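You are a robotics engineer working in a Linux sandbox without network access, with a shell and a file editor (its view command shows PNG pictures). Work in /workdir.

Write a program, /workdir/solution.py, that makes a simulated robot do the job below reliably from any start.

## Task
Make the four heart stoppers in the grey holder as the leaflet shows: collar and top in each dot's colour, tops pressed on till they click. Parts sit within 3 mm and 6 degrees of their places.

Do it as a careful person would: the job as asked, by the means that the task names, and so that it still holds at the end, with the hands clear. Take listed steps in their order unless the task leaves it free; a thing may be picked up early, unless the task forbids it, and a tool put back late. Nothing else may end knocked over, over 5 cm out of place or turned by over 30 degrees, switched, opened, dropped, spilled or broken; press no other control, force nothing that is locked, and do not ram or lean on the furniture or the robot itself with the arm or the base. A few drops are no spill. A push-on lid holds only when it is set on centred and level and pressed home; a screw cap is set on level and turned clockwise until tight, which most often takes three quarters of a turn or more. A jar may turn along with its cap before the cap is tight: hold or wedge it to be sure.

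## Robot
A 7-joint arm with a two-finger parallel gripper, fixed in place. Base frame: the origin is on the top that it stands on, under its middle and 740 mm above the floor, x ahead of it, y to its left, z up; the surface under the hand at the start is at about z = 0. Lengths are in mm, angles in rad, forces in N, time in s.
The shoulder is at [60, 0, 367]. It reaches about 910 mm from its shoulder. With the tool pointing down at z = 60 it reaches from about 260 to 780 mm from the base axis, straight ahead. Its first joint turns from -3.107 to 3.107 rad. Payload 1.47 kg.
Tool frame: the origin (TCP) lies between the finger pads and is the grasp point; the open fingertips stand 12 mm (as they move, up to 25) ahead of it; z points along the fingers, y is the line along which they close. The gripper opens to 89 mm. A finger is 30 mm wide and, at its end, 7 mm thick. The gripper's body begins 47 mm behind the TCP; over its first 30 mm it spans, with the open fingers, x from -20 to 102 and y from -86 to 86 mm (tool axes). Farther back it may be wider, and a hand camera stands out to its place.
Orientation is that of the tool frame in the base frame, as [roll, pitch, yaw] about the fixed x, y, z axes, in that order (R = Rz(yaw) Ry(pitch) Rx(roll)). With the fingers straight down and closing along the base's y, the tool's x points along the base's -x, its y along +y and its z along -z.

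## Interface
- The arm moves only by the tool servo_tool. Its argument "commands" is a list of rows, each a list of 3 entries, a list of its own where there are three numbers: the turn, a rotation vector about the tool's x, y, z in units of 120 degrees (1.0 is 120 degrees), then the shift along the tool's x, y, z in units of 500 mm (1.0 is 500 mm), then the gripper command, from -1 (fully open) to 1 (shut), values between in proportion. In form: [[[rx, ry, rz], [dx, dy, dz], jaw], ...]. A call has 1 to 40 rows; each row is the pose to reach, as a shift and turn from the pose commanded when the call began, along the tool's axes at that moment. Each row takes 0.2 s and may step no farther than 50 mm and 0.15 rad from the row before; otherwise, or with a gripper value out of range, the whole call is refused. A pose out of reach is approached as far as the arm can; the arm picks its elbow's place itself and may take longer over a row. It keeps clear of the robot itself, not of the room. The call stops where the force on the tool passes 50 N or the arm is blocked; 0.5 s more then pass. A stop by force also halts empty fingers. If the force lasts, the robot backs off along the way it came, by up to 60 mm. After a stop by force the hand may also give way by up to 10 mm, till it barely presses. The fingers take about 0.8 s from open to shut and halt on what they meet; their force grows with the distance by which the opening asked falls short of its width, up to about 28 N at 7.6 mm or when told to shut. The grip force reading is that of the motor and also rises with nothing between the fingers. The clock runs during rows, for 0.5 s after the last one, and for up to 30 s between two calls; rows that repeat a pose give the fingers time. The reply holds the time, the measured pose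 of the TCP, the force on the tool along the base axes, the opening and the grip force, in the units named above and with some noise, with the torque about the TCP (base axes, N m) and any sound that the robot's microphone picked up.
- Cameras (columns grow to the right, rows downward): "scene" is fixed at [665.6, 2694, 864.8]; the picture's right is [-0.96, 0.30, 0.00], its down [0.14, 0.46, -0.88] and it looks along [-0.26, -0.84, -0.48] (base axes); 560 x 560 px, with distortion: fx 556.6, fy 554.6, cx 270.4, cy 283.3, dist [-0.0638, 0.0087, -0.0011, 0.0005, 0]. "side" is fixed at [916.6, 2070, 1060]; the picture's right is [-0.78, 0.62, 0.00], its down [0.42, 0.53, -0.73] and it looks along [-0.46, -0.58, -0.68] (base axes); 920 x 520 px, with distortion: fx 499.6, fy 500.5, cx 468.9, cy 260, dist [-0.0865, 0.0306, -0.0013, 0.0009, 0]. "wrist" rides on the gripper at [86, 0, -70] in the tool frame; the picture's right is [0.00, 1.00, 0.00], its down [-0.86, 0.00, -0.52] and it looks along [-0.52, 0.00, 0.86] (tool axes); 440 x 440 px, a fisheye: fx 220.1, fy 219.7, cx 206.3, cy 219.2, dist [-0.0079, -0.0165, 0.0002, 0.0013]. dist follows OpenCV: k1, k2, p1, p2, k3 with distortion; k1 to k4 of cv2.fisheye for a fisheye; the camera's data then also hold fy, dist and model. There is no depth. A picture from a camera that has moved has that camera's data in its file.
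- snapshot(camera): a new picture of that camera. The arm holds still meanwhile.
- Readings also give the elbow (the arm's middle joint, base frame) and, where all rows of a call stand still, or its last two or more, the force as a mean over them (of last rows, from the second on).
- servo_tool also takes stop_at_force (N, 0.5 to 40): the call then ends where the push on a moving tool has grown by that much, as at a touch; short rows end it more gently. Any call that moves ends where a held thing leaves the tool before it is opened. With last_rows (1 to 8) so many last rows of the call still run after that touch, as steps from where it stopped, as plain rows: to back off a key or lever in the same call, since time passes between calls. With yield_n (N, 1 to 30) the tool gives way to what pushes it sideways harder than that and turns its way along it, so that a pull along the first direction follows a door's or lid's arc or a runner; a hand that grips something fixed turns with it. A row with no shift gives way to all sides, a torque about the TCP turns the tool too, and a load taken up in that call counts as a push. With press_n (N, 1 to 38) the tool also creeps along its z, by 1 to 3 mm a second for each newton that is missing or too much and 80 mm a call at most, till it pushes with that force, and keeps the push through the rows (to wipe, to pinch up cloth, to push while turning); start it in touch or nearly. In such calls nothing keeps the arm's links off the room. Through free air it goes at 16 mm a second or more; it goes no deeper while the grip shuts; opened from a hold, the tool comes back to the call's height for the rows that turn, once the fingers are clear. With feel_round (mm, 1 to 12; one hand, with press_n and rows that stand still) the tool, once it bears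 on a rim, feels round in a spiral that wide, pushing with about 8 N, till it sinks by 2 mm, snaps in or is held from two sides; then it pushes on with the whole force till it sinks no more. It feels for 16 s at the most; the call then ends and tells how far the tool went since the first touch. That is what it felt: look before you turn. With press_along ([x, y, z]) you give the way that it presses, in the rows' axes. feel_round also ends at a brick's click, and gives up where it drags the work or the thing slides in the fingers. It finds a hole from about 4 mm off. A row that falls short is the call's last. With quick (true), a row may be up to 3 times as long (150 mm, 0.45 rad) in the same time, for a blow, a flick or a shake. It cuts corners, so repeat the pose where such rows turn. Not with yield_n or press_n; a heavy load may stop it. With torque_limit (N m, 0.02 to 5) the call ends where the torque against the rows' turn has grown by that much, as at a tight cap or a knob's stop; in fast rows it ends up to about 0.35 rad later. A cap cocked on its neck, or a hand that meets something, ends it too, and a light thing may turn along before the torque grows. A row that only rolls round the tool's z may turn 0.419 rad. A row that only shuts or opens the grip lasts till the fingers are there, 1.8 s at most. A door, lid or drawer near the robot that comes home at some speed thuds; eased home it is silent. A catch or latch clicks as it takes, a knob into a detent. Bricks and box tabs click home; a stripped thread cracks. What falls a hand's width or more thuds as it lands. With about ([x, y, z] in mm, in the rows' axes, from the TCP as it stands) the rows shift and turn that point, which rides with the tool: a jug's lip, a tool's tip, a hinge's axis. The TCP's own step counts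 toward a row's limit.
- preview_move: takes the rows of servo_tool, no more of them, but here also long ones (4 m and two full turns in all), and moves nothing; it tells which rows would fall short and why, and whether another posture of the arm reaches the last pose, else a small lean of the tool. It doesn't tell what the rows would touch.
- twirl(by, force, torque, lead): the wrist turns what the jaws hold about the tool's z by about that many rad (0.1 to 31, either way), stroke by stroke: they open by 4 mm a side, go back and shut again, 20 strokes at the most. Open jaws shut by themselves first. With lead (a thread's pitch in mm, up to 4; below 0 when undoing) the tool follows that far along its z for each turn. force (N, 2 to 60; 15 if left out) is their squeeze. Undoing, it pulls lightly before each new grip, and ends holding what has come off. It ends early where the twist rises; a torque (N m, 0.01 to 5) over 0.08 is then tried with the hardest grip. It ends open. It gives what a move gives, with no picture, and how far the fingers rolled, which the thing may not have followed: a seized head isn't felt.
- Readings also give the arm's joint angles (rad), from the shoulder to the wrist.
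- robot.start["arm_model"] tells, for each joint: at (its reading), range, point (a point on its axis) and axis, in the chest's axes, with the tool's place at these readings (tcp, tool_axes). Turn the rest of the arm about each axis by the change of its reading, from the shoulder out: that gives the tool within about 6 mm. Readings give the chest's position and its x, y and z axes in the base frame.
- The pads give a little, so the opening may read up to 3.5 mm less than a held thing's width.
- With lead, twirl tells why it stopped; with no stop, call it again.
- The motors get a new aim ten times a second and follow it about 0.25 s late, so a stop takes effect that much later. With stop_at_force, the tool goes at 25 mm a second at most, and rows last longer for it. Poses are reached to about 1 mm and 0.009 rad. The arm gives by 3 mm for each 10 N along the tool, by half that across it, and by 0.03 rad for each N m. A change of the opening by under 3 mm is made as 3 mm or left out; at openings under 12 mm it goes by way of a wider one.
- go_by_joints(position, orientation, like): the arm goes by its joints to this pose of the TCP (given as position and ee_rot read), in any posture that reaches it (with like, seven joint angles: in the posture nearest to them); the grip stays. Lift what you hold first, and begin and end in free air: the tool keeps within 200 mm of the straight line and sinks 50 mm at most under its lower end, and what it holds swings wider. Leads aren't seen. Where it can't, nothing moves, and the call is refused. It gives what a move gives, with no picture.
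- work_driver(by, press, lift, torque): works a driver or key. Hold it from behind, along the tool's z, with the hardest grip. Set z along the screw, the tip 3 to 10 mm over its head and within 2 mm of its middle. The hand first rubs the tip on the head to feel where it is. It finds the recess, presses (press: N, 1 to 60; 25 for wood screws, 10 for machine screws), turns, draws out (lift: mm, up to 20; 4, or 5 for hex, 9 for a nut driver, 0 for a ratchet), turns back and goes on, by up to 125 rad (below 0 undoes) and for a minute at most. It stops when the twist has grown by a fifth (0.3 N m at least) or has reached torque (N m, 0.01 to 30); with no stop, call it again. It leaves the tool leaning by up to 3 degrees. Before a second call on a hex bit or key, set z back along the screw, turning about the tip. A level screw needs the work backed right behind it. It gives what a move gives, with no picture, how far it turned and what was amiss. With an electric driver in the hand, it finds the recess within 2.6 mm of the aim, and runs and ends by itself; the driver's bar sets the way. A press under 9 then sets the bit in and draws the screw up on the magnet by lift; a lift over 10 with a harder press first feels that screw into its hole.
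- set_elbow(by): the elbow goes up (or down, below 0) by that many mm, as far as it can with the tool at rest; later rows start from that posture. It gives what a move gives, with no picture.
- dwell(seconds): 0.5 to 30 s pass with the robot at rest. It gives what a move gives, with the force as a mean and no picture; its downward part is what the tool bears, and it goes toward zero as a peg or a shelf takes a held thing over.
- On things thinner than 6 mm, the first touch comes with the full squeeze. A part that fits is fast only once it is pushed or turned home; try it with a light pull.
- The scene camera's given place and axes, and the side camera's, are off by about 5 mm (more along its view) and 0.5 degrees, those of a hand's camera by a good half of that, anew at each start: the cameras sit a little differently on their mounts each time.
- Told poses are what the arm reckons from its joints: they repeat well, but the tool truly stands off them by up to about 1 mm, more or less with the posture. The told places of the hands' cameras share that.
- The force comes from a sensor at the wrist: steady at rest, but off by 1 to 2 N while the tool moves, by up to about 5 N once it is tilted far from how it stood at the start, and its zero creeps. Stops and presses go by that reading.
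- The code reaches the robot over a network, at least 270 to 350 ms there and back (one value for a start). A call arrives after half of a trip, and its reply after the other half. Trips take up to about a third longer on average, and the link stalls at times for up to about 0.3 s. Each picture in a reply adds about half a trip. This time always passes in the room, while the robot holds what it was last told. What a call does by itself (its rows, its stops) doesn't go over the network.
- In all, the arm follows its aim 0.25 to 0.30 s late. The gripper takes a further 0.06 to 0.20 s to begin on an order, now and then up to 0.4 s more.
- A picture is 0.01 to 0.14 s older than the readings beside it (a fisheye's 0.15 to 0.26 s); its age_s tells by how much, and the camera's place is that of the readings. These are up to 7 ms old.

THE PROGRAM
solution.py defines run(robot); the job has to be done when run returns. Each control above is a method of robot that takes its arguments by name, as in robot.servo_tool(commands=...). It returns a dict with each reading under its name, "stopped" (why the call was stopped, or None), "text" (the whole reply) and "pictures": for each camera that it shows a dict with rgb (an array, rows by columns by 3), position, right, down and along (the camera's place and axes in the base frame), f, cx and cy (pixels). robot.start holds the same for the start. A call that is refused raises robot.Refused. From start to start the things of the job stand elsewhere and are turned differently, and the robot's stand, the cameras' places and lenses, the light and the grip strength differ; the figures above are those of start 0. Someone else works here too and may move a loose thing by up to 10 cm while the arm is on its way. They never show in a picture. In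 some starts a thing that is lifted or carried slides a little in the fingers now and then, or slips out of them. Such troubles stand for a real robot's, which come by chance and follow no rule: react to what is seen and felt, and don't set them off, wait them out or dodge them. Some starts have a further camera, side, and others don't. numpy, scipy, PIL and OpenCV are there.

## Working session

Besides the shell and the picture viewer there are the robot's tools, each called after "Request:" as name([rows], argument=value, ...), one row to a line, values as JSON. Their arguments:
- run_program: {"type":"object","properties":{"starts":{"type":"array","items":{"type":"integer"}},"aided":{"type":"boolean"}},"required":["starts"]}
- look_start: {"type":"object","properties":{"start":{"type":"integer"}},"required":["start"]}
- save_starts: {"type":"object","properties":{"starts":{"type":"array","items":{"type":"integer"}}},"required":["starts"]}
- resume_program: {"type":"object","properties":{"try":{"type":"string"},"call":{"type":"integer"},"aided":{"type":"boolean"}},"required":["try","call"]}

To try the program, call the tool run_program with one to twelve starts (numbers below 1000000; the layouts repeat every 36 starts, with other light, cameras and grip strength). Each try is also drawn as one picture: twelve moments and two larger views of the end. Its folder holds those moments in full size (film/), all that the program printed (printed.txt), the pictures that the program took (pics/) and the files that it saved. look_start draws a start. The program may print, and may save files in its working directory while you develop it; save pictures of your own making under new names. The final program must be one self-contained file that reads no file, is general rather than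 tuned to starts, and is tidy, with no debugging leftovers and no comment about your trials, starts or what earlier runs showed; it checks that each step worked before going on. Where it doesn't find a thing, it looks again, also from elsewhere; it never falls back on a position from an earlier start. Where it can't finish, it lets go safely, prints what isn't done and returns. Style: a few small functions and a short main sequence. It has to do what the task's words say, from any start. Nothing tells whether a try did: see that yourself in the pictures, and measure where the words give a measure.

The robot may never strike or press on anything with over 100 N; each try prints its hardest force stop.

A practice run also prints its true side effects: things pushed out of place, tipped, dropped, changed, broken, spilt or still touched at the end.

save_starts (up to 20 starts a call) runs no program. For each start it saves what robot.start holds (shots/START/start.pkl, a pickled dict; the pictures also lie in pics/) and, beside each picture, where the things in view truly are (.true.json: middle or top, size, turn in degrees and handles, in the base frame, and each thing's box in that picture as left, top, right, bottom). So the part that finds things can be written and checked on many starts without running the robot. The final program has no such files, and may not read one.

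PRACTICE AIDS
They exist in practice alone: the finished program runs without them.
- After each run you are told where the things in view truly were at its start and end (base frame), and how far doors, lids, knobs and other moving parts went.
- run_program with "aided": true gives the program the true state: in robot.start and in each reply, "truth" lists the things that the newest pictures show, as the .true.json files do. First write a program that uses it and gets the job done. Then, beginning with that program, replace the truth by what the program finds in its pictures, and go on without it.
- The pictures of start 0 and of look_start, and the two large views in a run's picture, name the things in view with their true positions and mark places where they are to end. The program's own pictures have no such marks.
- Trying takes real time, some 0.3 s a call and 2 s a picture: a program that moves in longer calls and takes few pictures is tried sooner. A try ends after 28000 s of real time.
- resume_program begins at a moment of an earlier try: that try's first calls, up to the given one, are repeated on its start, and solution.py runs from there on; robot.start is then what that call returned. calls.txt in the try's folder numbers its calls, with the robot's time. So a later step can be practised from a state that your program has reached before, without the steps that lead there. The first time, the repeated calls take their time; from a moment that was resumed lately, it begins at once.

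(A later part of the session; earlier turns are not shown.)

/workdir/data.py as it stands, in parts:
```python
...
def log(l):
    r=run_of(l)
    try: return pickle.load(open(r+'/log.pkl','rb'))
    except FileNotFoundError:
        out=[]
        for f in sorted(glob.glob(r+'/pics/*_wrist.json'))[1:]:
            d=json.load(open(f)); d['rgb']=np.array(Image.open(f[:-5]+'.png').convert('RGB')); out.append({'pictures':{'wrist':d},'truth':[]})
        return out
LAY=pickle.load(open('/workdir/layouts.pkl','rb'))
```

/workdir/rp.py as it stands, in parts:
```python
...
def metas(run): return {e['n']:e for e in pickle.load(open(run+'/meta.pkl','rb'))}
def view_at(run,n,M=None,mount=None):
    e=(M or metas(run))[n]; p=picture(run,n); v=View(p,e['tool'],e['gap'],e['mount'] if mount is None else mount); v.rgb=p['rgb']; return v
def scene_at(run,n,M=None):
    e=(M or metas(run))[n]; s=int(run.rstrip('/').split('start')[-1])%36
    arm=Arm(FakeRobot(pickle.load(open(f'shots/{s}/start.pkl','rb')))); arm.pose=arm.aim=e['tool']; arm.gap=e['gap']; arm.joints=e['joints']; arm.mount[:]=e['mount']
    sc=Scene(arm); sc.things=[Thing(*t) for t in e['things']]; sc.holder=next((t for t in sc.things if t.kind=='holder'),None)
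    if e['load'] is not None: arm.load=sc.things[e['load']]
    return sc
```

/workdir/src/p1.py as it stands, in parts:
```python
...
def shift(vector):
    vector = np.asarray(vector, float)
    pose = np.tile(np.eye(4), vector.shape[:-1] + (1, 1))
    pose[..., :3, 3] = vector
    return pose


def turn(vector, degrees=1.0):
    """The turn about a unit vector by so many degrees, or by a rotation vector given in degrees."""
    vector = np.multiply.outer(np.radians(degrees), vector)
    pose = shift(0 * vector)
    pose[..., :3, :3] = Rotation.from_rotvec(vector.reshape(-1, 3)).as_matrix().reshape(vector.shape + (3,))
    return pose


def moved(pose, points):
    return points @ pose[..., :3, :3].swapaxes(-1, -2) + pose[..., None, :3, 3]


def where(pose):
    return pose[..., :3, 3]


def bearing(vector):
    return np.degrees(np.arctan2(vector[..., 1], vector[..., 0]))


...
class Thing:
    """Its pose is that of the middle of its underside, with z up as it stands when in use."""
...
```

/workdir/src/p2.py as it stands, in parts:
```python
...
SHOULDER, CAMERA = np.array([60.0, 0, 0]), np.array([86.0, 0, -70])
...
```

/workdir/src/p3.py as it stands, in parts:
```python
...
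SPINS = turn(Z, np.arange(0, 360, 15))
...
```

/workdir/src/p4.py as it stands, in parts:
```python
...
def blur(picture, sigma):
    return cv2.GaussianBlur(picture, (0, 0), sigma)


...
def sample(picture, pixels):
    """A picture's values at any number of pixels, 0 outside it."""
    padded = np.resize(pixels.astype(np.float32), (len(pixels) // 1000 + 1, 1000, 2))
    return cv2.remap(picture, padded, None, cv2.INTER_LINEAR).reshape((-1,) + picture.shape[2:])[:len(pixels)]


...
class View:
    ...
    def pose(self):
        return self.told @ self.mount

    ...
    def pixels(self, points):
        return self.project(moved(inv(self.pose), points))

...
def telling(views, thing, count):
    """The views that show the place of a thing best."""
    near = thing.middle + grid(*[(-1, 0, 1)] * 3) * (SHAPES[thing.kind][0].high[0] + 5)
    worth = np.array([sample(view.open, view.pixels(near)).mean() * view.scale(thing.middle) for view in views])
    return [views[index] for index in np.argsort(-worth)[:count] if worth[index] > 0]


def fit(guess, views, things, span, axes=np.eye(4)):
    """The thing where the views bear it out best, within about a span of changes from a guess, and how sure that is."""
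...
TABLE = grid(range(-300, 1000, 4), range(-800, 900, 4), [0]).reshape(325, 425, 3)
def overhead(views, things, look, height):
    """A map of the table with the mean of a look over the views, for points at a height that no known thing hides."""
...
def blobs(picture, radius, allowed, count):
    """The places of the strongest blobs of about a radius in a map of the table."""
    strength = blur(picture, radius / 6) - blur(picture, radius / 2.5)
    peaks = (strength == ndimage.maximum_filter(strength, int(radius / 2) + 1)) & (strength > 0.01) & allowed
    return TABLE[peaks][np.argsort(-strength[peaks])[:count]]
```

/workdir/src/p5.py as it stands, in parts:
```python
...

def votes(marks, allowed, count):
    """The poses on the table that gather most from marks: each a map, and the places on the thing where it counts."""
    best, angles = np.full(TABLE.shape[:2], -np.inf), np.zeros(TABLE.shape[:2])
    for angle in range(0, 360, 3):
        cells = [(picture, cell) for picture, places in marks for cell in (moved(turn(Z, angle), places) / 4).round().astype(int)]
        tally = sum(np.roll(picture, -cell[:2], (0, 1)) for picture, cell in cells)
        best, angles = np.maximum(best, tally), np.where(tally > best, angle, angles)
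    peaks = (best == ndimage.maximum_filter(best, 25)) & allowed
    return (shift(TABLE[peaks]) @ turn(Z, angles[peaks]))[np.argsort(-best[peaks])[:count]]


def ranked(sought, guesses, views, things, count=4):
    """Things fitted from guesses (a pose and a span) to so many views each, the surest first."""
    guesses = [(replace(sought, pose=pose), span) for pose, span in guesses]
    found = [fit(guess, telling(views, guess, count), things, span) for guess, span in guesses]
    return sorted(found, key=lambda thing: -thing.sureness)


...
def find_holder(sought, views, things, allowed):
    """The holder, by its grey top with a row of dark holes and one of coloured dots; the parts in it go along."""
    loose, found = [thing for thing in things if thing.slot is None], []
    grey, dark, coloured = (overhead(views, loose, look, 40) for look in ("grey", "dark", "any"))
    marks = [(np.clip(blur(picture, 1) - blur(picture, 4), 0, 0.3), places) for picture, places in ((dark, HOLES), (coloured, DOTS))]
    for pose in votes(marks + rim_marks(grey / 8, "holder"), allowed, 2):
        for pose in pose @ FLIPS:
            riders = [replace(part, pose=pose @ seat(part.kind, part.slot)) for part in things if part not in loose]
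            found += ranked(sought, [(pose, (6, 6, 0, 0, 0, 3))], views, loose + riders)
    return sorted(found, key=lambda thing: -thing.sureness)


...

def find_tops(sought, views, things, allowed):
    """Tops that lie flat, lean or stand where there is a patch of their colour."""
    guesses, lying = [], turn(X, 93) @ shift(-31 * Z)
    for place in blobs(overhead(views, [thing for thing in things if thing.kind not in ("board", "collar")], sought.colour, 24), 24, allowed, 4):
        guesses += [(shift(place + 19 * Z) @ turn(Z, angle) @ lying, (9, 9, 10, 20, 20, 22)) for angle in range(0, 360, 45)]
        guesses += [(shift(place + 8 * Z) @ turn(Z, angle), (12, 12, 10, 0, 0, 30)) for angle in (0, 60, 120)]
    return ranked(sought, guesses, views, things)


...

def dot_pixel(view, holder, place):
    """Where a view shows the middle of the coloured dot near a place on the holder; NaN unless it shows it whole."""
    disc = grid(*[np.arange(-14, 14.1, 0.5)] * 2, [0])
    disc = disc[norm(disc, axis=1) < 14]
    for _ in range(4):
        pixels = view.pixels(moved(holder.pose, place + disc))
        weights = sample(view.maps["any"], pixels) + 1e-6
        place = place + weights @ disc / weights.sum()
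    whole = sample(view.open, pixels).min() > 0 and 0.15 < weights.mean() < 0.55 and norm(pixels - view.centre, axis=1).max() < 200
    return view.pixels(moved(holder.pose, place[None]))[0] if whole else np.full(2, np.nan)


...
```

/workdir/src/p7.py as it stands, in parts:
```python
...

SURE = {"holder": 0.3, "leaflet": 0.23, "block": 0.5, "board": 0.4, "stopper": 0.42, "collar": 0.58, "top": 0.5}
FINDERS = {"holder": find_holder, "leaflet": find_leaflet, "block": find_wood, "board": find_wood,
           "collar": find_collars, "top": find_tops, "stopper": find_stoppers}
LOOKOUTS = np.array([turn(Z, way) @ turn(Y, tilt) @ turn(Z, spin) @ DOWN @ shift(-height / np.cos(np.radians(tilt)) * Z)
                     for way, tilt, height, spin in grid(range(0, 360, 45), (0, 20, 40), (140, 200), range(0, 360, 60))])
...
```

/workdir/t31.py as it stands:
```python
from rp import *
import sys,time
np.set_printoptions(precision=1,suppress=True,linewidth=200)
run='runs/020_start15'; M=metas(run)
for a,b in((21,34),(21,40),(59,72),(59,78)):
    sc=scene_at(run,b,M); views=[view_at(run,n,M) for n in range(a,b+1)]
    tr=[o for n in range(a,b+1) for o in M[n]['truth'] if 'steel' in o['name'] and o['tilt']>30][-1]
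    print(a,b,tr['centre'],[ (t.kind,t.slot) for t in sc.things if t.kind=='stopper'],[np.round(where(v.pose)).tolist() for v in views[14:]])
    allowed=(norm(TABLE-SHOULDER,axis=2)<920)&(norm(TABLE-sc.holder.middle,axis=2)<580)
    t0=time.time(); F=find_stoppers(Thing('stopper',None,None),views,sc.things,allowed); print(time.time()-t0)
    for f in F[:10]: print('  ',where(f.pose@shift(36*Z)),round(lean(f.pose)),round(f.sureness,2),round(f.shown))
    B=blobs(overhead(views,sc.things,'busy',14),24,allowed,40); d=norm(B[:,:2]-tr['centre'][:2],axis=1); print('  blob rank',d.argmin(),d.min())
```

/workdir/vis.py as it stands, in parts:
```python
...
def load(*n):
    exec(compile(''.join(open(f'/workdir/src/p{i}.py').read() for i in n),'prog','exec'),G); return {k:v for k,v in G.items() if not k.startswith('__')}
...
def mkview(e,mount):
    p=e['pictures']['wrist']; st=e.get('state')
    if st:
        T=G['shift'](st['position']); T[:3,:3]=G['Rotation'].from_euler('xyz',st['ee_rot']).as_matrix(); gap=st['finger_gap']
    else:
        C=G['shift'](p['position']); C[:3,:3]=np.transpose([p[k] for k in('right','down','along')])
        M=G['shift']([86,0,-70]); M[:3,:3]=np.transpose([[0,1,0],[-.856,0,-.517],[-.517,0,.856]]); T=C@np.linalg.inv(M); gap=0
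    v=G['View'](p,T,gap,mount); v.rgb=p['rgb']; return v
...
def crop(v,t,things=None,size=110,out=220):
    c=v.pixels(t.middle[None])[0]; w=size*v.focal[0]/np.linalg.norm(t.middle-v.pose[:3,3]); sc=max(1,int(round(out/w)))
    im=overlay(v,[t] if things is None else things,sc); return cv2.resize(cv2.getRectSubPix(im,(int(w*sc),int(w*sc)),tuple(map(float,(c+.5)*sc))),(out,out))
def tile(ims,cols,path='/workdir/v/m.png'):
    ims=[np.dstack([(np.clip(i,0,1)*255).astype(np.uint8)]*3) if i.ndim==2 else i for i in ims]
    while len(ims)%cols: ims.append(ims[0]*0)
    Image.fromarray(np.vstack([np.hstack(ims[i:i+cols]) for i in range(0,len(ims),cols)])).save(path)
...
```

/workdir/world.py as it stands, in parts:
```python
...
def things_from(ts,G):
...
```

View /workdir/v/m.png

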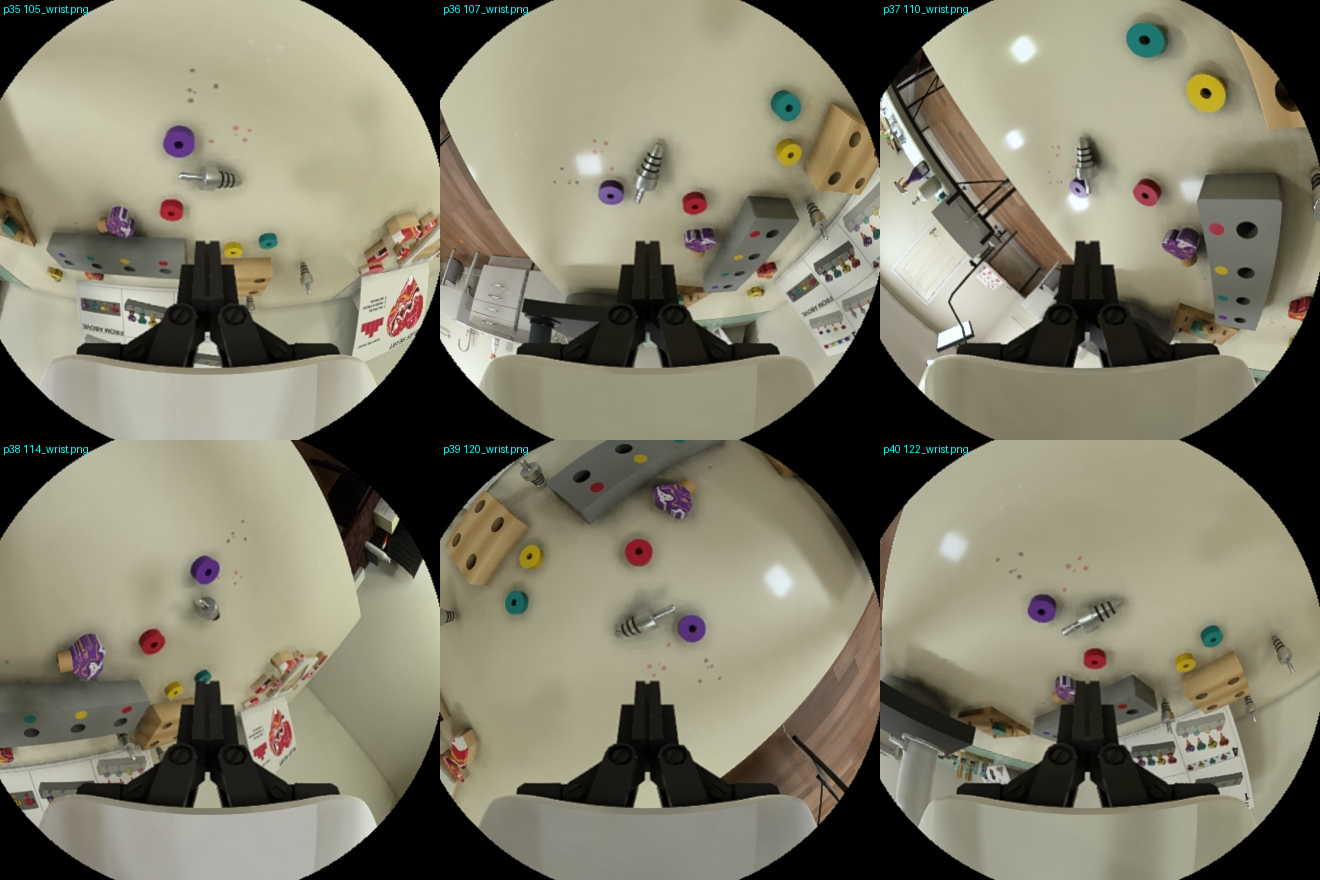

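```bash
cd /workdir; cat > t32.py <<'E'
from rp import *
run='runs/020_start15'; M=metas(run)
sc=scene_at(run,80,M); st=[t for t in sc.things if t.kind=='stopper' and t.slot is None][0]
ims=[]
for n in (35,39,80):
    v=view_at(run,n,M); ims+= [vis.crop(v,st,[],size=100,out=420),vis.crop(v,st,size=100,out=420)]
vis.tile(ims[0::2]+ims[1::2],3)
# profile along the axis
for n in (35,36,39,40):
    v=view_at(run,n,M); z=np.arange(0,50,1.0); eye=where(inv(st.pose)@v.pose); d=eye[:2]/norm(eye[:2]); r=np.interp(z,[0,34,34.1,48],[5,9.5,13,13])
    P=moved(st.pose,np.column_stack([r*d[0],r*d[1],z])); g=sample(v.rgb.astype(np.float32).mean(2),v.pixels(P)); print(n,g.round().astype(int).tolist())
E
python t32.py
```

```text
35 [162, 156, 145, 132, 120, 113, 112, 113, 113, 112, 110, 109, 91, 55, 45, 61, 84, 103, 101, 75, 50, 40, 62, 96, 111, 105, 83, 50, 39, 65, 97, 111, 112, 113, 116, 113, 118, 120, 123, 126, 130, 135, 140, 146, 153, 160, 169, 180, 178, 150]
36 [115, 117, 111, 102, 101, 101, 100, 104, 102, 101, 105, 78, 41, 38, 68, 93, 94, 90, 76, 43, 30, 65, 94, 94, 93, 72, 34, 28, 58, 80, 87, 86, 86, 83, 73, 103, 110, 111, 114, 117, 121, 126, 131, 138, 147, 163, 190, 206, 185, 168]
39 [144, 136, 121, 107, 101, 100, 99, 100, 100, 100, 97, 86, 61, 37, 44, 71, 96, 103, 93, 68, 35, 29, 63, 90, 101, 95, 63, 33, 30, 53, 78, 80, 79, 79, 81, 81, 84, 87, 88, 89, 90, 91, 91, 92, 92, 92, 97, 121, 130, 118]
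40 [110, 106, 102, 101, 105, 104, 102, 100, 103, 106, 107, 98, 69, 35, 57, 94, 113, 113, 101, 67, 34, 56, 96, 119, 125, 114, 74, 29, 51, 117, 145, 142, 140, 140, 140, 150, 162, 166, 167, 158, 158, 156, 149, 143, 136, 133, 127, 129, 129, 121]
```

View /workdir/v/m.png

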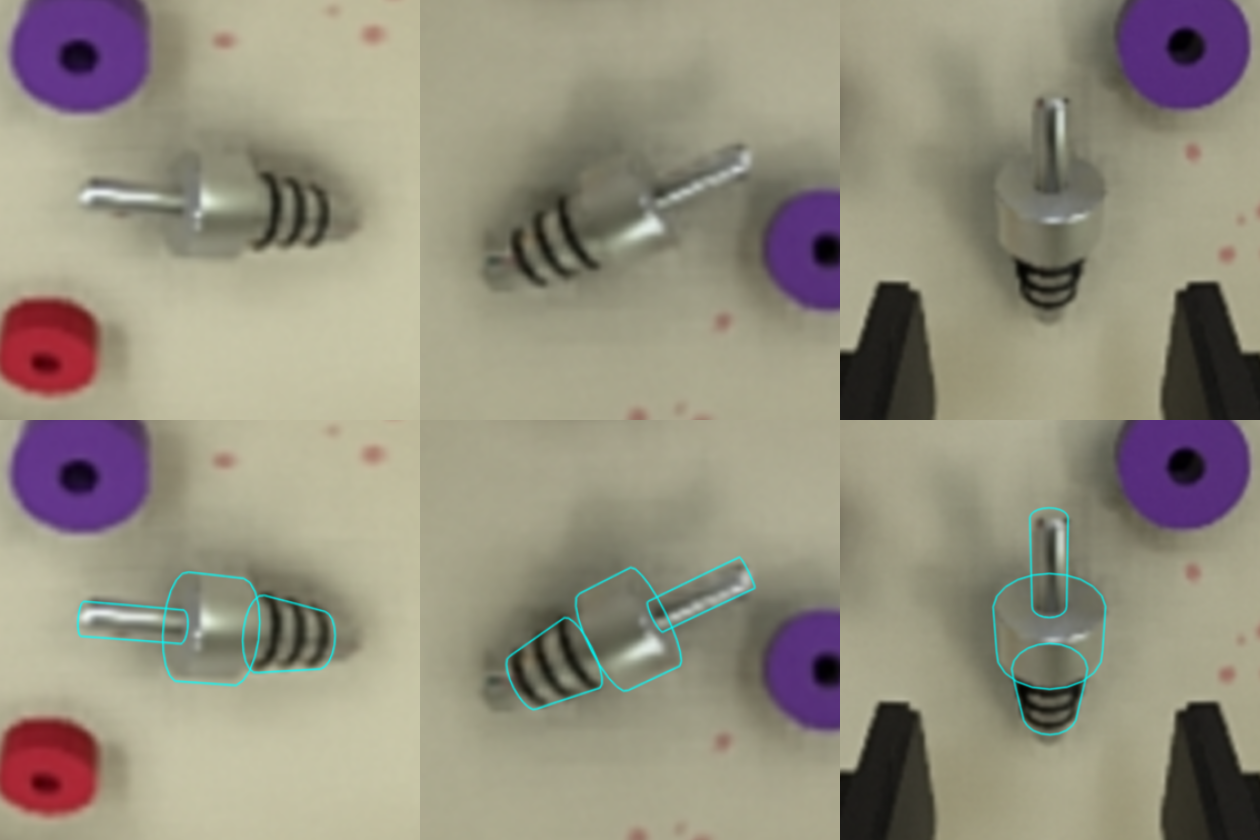

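```bash
cd /workdir; cat t16.py | head -40; cat data.py; cat world.py
```

```text
from t12 import *
for l in map(int,sys.argv[1:]):
    if l in (0,8,31): continue
    t0=time.time(); V,th,things=big(l); H=things[1]; allowed=(norm(TABLE-H.middle,axis=2)<580)&(norm(TABLE-SHOULDER,axis=2)<900); s=f'{l} collars'
    for c in COLOURS:
        r=find_collars(c,V,things,allowed)
        if not(r[0].sureness>.8 and d(r[0],th)[0]<3 and (len(r)<2 or r[1].sureness<.55)): s+=f' {c[0]} {sh(r,th,2)}'
        if r and r[0].sureness>.6: things.append(r[0])
    s+=' | tops'
    for c in COLOURS:
        r=find_tops(c,V,things,allowed); t=r[0]; things.append(t); e,o=d(t,th)
        other=[x for x in r if norm(x.middle-t.middle)>15 or ang(x.pose[:3,2],t.pose[:3,2])>40]
        if e>3.5 or ang(t.pose[:3,2],o.pose[:3,2])>8 or other[0].sureness>t.sureness-.12: s+=f' {c[0]} {sh(r,th,1)} {herr(t,o)} tilt{lean(o.pose):.0f} z{o.middle[2]:.0f} ({other[0].sureness:.2f} e{d(other[0],th)[0]:.0f})'
    pickle.dump([(t.kind,t.colour,t.pose) for t in things],open(f'v/col{l}.pkl','wb'))
    r=find_stoppers(V,things,allowed); keep=[]
    for t in r:
        if all(norm(t.middle-k.middle)>30 for k in keep): keep.append(t)
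    s+=' | st '+sh(keep,th,6)
    print(s,f't{time.time()-t0:.0f}',flush=True)
import glob,pickle,json,numpy as np
from PIL import Image
def run_of(l): return glob.glob(f'/workdir/runs/01[1-4]_start{72+l}')[0]
def log(l):
    r=run_of(l)
    try: return pickle.load(open(r+'/log.pkl','rb'))
    except FileNotFoundError:
        out=[]
        for f in sorted(glob.glob(r+'/pics/*_wrist.json'))[1:]:
            d=json.load(open(f)); d['rgb']=np.array(Image.open(f[:-5]+'.png').convert('RGB')); out.append({'pictures':{'wrist':d},'truth':[]})
        return out
LAY=pickle.load(open('/workdir/layouts.pkl','rb'))
# dev: truth -> Things
import numpy as np
KIND={'steel stopper':'stopper','stopper holder':'holder','drilled block':'block','peg board':'board','stopper leaflet':'leaflet'}
def things_from(ts,G):
    Thing,shift,turn,X,Y,Z=[G[k] for k in 'Thing shift turn X Y Z'.split()]
    out=[]
    for t in ts:
        n=t['name']; kind=KIND.get(n) or ('collar' if 'collar' in n else 'top' if 'heart' in n else None)
        if not kind: continue
        col=n.split()[0] if kind in('collar','top') else None
        P=shift(t['centre'])@turn(Z,t['yaw'])
        if kind=='leaflet': P=P@shift([0,-96,0]); P[2,3]=0
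        elif kind in('holder','block','board'): P[2,3]=0
        else: P=P@turn(X,t['tilt'])@shift([0,0,-{'stopper':36,'collar':6,'top':24.5}[kind]])
        out.append(Thing(kind,col,P))
    return out
```

```bash
cd /workdir; cp -r src src_020; python - <<'E'
import re
p=open('src/p5.py').read()
a=p.index('def find_tops'); b=p.index('def dot_pixel')
new='''def patches(sought, views, things, allowed, look, height, radius, count):
    """Poses on the level of the sought thing, under the best round patches of a look at a height over that level."""
    picture = overhead(views, things, look, sought.pose[2, 3] + height)
    return shift(blobs(picture, radius, allowed, count)) @ sought.pose


def find_tops(sought, views, things, allowed):
    """Tops that lie flat, lean, or stand on the table or a peg, where there is a patch of their colour."""
    tall, guesses = [thing for thing in things if thing.kind not in ("board", "collar")], []
    for place in patches(sought, views, tall, allowed, sought.colour, 24, 24, 4):
        lying = place @ shift(19 * Z) @ SPINS[::3] @ turn(X, 93) @ shift(-31 * Z)
        guesses += [(pose, (9, 9, 10, 20, 20, 22)) for pose in lying]
        guesses += [(place @ shift(rise * Z) @ spin, (10, 10, 0, 0, 0, 45)) for rise in (0, 16) for spin in SPINS[:12:6]]
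    return ranked(sought, guesses, views, things)


def find_collars(sought, views, things, allowed):
    """Collars that lie flat where there is a patch of their colour, or else lean or stand on edge there."""
    places = patches(sought, views, things, allowed, sought.colour, 8, 15, 3)
    found = ranked(sought, [(place, (8, 8, 0, 0, 0, 0)) for place in places], views, things)
    if found and found[0].sureness > SURE["collar"]:
        return found
    tipped = [(place @ shift(rise * Z) @ spin @ turn(X, tilt) @ shift(-6 * Z), (8, 8, 3, 15, 15, 25))
              for place in places for rise, tilt in ((12, 25), (15, 90)) for spin in SPINS[::4]]
    return surest(found + ranked(sought, tipped, views, things))


def stripes(stopper, views):
    """How much darker the views show the three rings of a stopper than the steel between them."""
    heights, contrasts = np.arange(9.5, 31, 3.5)[:, None], [0]
    for view in views:
        side = turn(Z, bearing(where(inv(stopper.pose) @ view.pose)))
        pixels = view.pixels(moved(stopper.pose @ side, heights * Z + (5 + heights / 7.5) * X))
        dark = sample(view.maps["dark"], pixels) * sample(view.open, pixels).min()
        contrasts.append(np.mean(dark[1::2] - np.maximum(dark[:-1:2], dark[2::2])))
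    return np.mean(np.sort(contrasts)[-2:])


def find_stoppers(sought, views, things, allowed):
    """Stoppers that stand or lie where there are edges and black rings that no known thing accounts for."""
    guesses = [(place, (12, 12, 0, 0, 0, 0)) for place in patches(sought, views, things, allowed, "busy", 36, 20, 30)]
    for look, radius, along, slack in (("busy", 24, 30, 14), ("dark", 12, 20, 5)):
        places = patches(sought, views, things, allowed, look, 12, radius, 10)
        lying = places[:, None] @ SPINS[::6] @ shift((5 + along / 4.4) * Z) @ turn(X, 77) @ shift(-along * Z)
        guesses += [(pose, (slack, slack, 0, 0, 0, 45)) for pose in lying.reshape(-1, 4, 4)]
    found = ranked(sought, guesses, views, things, 5)
    for stopper in found:
        stopper.sureness += stripes(stopper, telling(views, stopper, 5)) / 2
    return surest(found)


'''
p=p[:a]+new+p[b:]
p=p.replace('''def ranked(sought, guesses, views, things, count=4):''','''def surest(things):
    return sorted(things, key=lambda thing: -thing.sureness)


def ranked(sought, guesses, views, things, count=4):''')
p=p.replace('''    found = [fit(guess, telling(views, guess, count), things, span) for guess, span in guesses]
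    return sorted(found, key=lambda thing: -thing.sureness)''','''    return surest(fit(guess, telling(views, guess, count), things, span) for guess, span in guesses)''')
p=p.replace('''views, loose + riders)
    return sorted(found, key=lambda thing: -thing.sureness)''','''views, loose + riders)
    return surest(found)''')
p=p.replace('''def votes(''','''SURE = {"holder": 0.3, "leaflet": 0.23, "block": 0.5, "board": 0.4, "stopper": 0.42, "collar": 0.58, "top": 0.5}


def votes(''',1)
open('src/p5.py','w').write(p)
p=open('src/p7.py').read()
p=re.sub(r'SURE = \{.*\n','',p,1)
open('src/p7.py','w').write(p)
E
sed -i "s/Thing('stopper',None,None)/Thing('stopper',None,np.eye(4))/; s/overhead(views,sc.things,'busy',14),24/overhead(views,sc.things,'dark',12),12/" t31.py
export OMP_NUM_THREADS=1 OPENBLAS_NUM_THREADS=1; python t31.py
```

```text
21 34 [142.0, 503.0, 13.0] [] []
19.454838275909424
   [143.4 502.5  13.2] 77 0.72 765
   [367.1 691.8  36. ] 0 0.61 578
   [529.7 604.4  36. ] 0 0.57 481
   [384.2 458.3  36. ] 0 0.55 920
   [274.7 599.6  13.2] 77 0.35 650
   [277.4 599.1  13.2] 77 0.34 653
   [277.4 599.1  13.2] 77 0.34 653
   [404.9 253.7  13.2] 77 0.33 913
   [399.9 231.7  13.2] 77 0.3 921
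   [252.1 363.3  13.2] 77 0.29 1001
  blob rank 18 16.64331697709324
21 40 [142.0, 503.0, 13.0] [] [[-11.0, 498.0, 190.0], [142.0, 651.0, 190.0], [335.0, 571.0, 180.0], [69.0, 306.0, 179.0], [144.0, 496.0, 247.0], [33.0, 606.0, 190.0]]
20.059888124465942
   [367.2 691.9  36. ] 0 0.76 651
   [529.8 604.5  36. ] 0 0.62 493
   [384.1 458.4  36. ] 0 0.55 920
   [ 64.6 178.9  13.2] 77 0.32 180
   [ 54.4 178.7  13.2] 77 0.3 188
   [ 66.4 143.7  13.1] 77 0.3 118
   [307.6 546.9  36. ] 0 0.3 962
   [ 48.7 178.7  13.1] 77 0.29 188
   [149.3 520.3  13.2] 77 0.29 1071
   [813.2 467.9  13.1] 77 0.29 125
  blob rank 21 16.401219466856727
59 72 [142.0, 503.0, 13.0] [('stopper', 0), ('stopper', 1), ('stopper', 3)] []
17.76719570159912
   [143.2 502.8  13.2] 77 0.71 766
   [274.9 599.1  13.2] 77 0.39 632
   [274.7 599.2  13.2] 77 0.39 631
   [299.7 547.5  13.2] 77 0.35 717
   [ 66.6 144.3  13.1] 77 0.34 116
   [ 66.5 144.4  13.1] 77 0.34 116
   [274.6 599.2  13.2] 77 0.34 646
   [299.6 547.7  13.2] 77 0.33 720
   [299.5 547.8  13.2] 77 0.33 717
   [ 42.6 142.5  13.1] 77 0.31 26
  blob rank 15 16.64331697709324
59 78 [142.0, 503.0, 13.0] [('stopper', 0), ('stopper', 1), ('stopper', 3)] [[-10.0, 498.0, 191.0], [142.0, 651.0, 190.0], [334.0, 571.0, 179.0], [33.0, 391.0, 190.0], [141.0, 274.0, 153.0], [144.0, 496.0, 247.0]]
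21.059106588363647
   [142.4 502.9  13.2] 77 0.83 1047
   [146.8 518.9  13.2] 77 0.35 1038
   [ 66.5 144.5  13.1] 77 0.34 116
   [137.4  89.4  13.1] 77 0.32 108
   [ -1.1 179.2  13.2] 77 0.31 150
   [ -0.5 179.3  13.2] 77 0.3 150
   [306.8 546.6  36. ] 0 0.3 963
   [  3.1 179.5  13.2] 77 0.29 161
   [ 58.1 179.4  13.2] 77 0.29 161
   [812.6 442.   13.1] 77 0.28 129
  blob rank 19 16.401219466856727<stdin>:73: DeprecationWarning: 'count' is passed as positional argument
```

```bash
cd /workdir; python - <<'E'
p=open('src/p5.py').read()
p=p.replace('''    guesses = [(place, (12, 12, 0, 0, 0, 0)) for place in patches(sought, views, things, allowed, "busy", 36, 20, 30)]
    for look, radius, along, slack in (("busy", 24, 30, 14), ("dark", 12, 20, 5)):
        places = patches(sought, views, things, allowed, look, 12, radius, 10)
''','''    if not sought.pose[2, 3]:
        allowed = allowed & (blur(overhead(views, things, "table", 0), 8) > 0.3)
    guesses = [(place, (12, 12, 0, 0, 0, 0)) for place in patches(sought, views, things, allowed, "busy", 36, 20, 24)]
    for look, radius, along, slack in (("busy", 24, 30, 14), ("dark", 12, 20, 5)):
        places = patches(sought, views, things, allowed, look, 12, radius, 10)
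''')
open('src/p5.py','w').write(p)
E
cat > t33.py <<'E'
# stopper finder on the survey dataset
import sys,time,pickle,numpy as np,vis
from data import *
from world import things_from
globals().update(vis.load(1,2,3,4,5))
np.set_printoptions(precision=1,suppress=True,linewidth=200)
for l in map(int,sys.argv[1:]):
    if l in (0,8,31): continue
    cal=pickle.load(open(f'v/cal{l}.pkl','rb')); V=[vis.mkview(e,cal[0]) for e in log(l) if 'pictures' in e and 'wrist' in e['pictures']]
    th=things_from(LAY[l],globals()); things=[t for t in th if t.kind!='stopper']+[Thing('stand',None,np.eye(4))]; H=[t for t in th if t.kind=='holder'][0]
    C=np.array([o['centre'] for o in LAY[l] if 'steel' in o['name']])
    allowed=(norm(TABLE-H.middle,axis=2)<580)&(norm(TABLE-SHOULDER,axis=2)<920)
    T=blur(overhead(V,things,'table',0),8); tv=[T[int((c[0]+300)/4),int((c[1]+800)/4)] for c in C]
    t0=time.time(); keep=[]
    for t in find_stoppers(Thing('stopper',None,np.eye(4)),V,things,allowed):
        if all(norm(t.middle-k.middle)>30 for k in keep): keep.append(t)
    print(l,' '.join(f"{t.sureness:.2f}{'L' if not t.upright else ''}/e{norm(C-where(t.pose@shift(36*Z)),axis=1).min():.0f}" for t in keep[:6]),'table',np.round(tv,2).tolist(),f't{time.time()-t0:.0f}',flush=True)
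E
cat par.sh; export OMP_NUM_THREADS=1 OPENBLAS_NUM_THREADS=1; (python t31.py | grep -v "^   \[.* 0\.[23]" > v/a.txt &  python t33.py 13 21 35 1 2 3 4 5 6 7 9 10; wait; cat v/a.txt)
```

```text
#!/bin/bash
# par.sh script layouts... : run on two cores
export OMP_NUM_THREADS=1 OPENBLAS_NUM_THREADS=1
s=$1; shift; a=("$@"); n=$(( (${#a[@]}+1)/2 ))
python $s ${a[@]:0:$n} > v/a.txt 2>&1 & python $s ${a[@]:$n} > v/b.txt 2>&1; wait; cat v/a.txt v/b.txt
13 0.52/e1 0.49L/e0 0.46/e0 0.39/e1 0.36/e276 0.32L/e401 table [0.7300000190734863, 0.7699999809265137, 0.9200000166893005, 0.5299999713897705] t21
21 0.60L/e2 0.54/e1 0.51/e1 0.48L/e351 0.38/e2 0.33L/e209 table [0.9399999976158142, 0.9100000262260437, 0.6600000262260437, 0.8100000023841858] t20
35 0.71/e0 0.57L/e1 0.56/e0 0.55/e2 0.32L/e598 0.30L/e339 table [0.9800000190734863, 0.7900000214576721, 0.949999988079071, 0.9100000262260437] t21
1 0.86/e1 0.77/e1 0.68/e1 0.39/e1 0.31L/e257 0.27L/e74 table [0.7900000214576721, 0.9200000166893005, 0.949999988079071, 0.8100000023841858] t20
2 0.91/e1 0.73/e1 0.66/e2 0.55/e1 0.32L/e236 0.26/e339 table [0.7599999904632568, 0.9700000286102295, 0.9599999785423279, 0.9599999785423279] t20
3 0.74/e1 0.74/e1 0.67/e1 0.55/e0 0.35L/e219 0.33L/e176 table [0.9599999785423279, 0.9700000286102295, 0.9599999785423279, 0.9399999976158142] t21
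4 0.69/e0 0.66/e0 0.62/e1 0.42/e1 0.38L/e345 0.36L/e400 table [0.9800000190734863, 0.9700000286102295, 0.699999988079071, 0.9399999976158142] t21
5 0.86/e2 0.69/e1 0.59/e1 0.58/e0 0.33L/e238 0.31/e131 table [0.6800000071525574, 0.9700000286102295, 0.9599999785423279, 0.9599999785423279] t21
6 0.76/e1 0.67/e1 0.57/e3 0.49/e0 0.28L/e220 0.28/e492 table [0.9599999785423279, 0.7699999809265137, 0.9700000286102295, 0.9800000190734863] t22
7 0.73/e1 0.72/e0 0.51/e0 0.43/e1 0.33L/e387 0.31L/e42 table [0.9300000071525574, 0.8999999761581421, 0.6399999856948853, 0.8999999761581421] t21
9 0.80/e1 0.77/e1 0.74/e1 0.66/e2 0.31L/e182 0.29L/e200 table [0.8199999928474426, 0.949999988079071, 0.949999988079071, 0.9700000286102295] t22
10 1.01/e1 0.94/e1 0.81/e1 0.71/e1 0.42L/e263 0.36L/e28 table [0.9599999785423279, 0.8700000047683716, 0.9399999976158142, 0.9700000286102295] t21
21 34 [142.0, 503.0, 13.0] [] []
19.539706468582153
   [142.9 502.6  13.2] 77 0.74 729
   [143.5 502.6  13.2] 77 0.71 767
   [367.1 691.8  36. ] 0 0.61 578
   [529.7 604.4  36. ] 0 0.57 481
   [384.3 458.4  36. ] 0 0.56 920
  blob rank 18 16.64331697709324
21 40 [142.0, 503.0, 13.0] [] [[-11.0, 498.0, 190.0], [142.0, 651.0, 190.0], [335.0, 571.0, 180.0], [69.0, 306.0, 179.0], [144.0, 496.0, 247.0], [33.0, 606.0, 190.0]]
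20.719683408737183
   [367.1 691.9  36. ] 0 0.76 651
   [529.9 604.5  36. ] 0 0.62 493
   [384.2 458.4  36. ] 0 0.55 920
  blob rank 21 16.401219466856727
59 72 [142.0, 503.0, 13.0] [('stopper', 0), ('stopper', 1), ('stopper', 3)] []
20.413668632507324
   [143.2 502.7  13.2] 77 0.71 766
   [143.  502.7  13.2] 77 0.69 728
  blob rank 15 16.64331697709324
59 78 [142.0, 503.0, 13.0] [('stopper', 0), ('stopper', 1), ('stopper', 3)] [[-10.0, 498.0, 191.0], [142.0, 651.0, 190.0], [334.0, 571.0, 179.0], [33.0, 391.0, 190.0], [141.0, 274.0, 153.0], [144.0, 496.0, 247.0]]
20.704142332077026
   [142.4 502.8  13.2] 77 0.83 1041
   [142.3 502.9  13.2] 77 0.83 1043
   [149.6 127.9  13.1] 77 0.42 146
  blob rank 19 16.401219466856727
```

```bash
cd /workdir; cat > t34.py <<'E'
from rp import *
import sys,time
from data import *
from world import things_from
np.set_printoptions(precision=1,suppress=True,linewidth=200)
cases=[]
run='runs/020_start15'; M=metas(run)
for a,b in((21,34),(21,40),(59,72),(59,78)):
    sc=scene_at(run,b,M); cases.append(([view_at(run,n,M) for n in range(a,b+1)],sc.things,sc.holder,np.array([142.3,503,13])))
for l in (13,21,35):
    cal=pickle.load(open(f'v/cal{l}.pkl','rb')); V=[vis.mkview(e,cal[0]) for e in log(l) if 'pictures' in e and 'wrist' in e['pictures']]
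    th=things_from(LAY[l],globals()); cases.append((V,[t for t in th if t.kind!='stopper']+[Thing('stand',None,np.eye(4))],[t for t in th if t.kind=='holder'][0],np.array([o['centre'] for o in LAY[l] if 'steel' in o['name'] and o['tilt']>30][0])))
S=Thing('stopper',None,np.eye(4))
for V,things,H,c in cases:
    allowed=(norm(TABLE-SHOULDER,axis=2)<920)&(norm(TABLE-H.middle,axis=2)<580)&(blur(overhead(V,things,'table',0),8)>.3); s=''
    for look,radius,along,slack in(('busy',24,30,14),('busy',12,20,6),('dark',12,20,6)):
        P=patches(S,V,things,allowed,look,12,radius,40); d=norm((where(P)-c)[:,:2],axis=1); i=np.flatnonzero(d<22)[0] if (d<22).any() else d.argmin()
        s+=f' | {look}{radius} rank {i} d {d[i]:.0f} hits'
        for step,span in((6,45),(3,22)):
            hit=0
            for k in range(4):
                F=ranked(S,[(p,(slack,slack,0,0,0,span)) for p in P[i]@SPINS[::step]@shift((5+along/4.4)*Z)@turn(X,77)@shift(-along*Z)],V,things,5)
                hit+=norm(where(F[0].pose@shift(36*Z))-c)<3
            s+=f' {hit}'
    print(s,flush=True)
E
export OMP_NUM_THREADS=1 OPENBLAS_NUM_THREADS=1; time python t34.py
```

```text
 | busy24 rank 4 d 13 hits 4 4 | busy12 rank 1 d 20 hits 4 4 | dark12 rank 15 d 16 hits 4 4
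 | busy24 rank 0 d 11 hits 0 1 | busy12 rank 0 d 18 hits 4 4 | dark12 rank 19 d 16 hits 4 4
 | busy24 rank 4 d 13 hits 4 4 | busy12 rank 1 d 20 hits 3 4 | dark12 rank 12 d 16 hits 4 4
 | busy24 rank 0 d 11 hits 4 4 | busy12 rank 0 d 18 hits 4 4 | dark12 rank 16 d 16 hits 4 4
 | busy24 rank 0 d 5 hits 4 4 | busy12 rank 0 d 17 hits 4 4 | dark12 rank 3 d 21 hits 4 4
 | busy24 rank 1 d 6 hits 4 4 | busy12 rank 0 d 14 hits 2 4 | dark12 rank 14 d 14 hits 1 4
 | busy24 rank 0 d 8 hits 4 4 | busy12 rank 1 d 21 hits 4 4 | dark12 rank 2 d 23 hits 4 4
real	3m35.115s
user	3m31.496s
sys	0m2.742s
```

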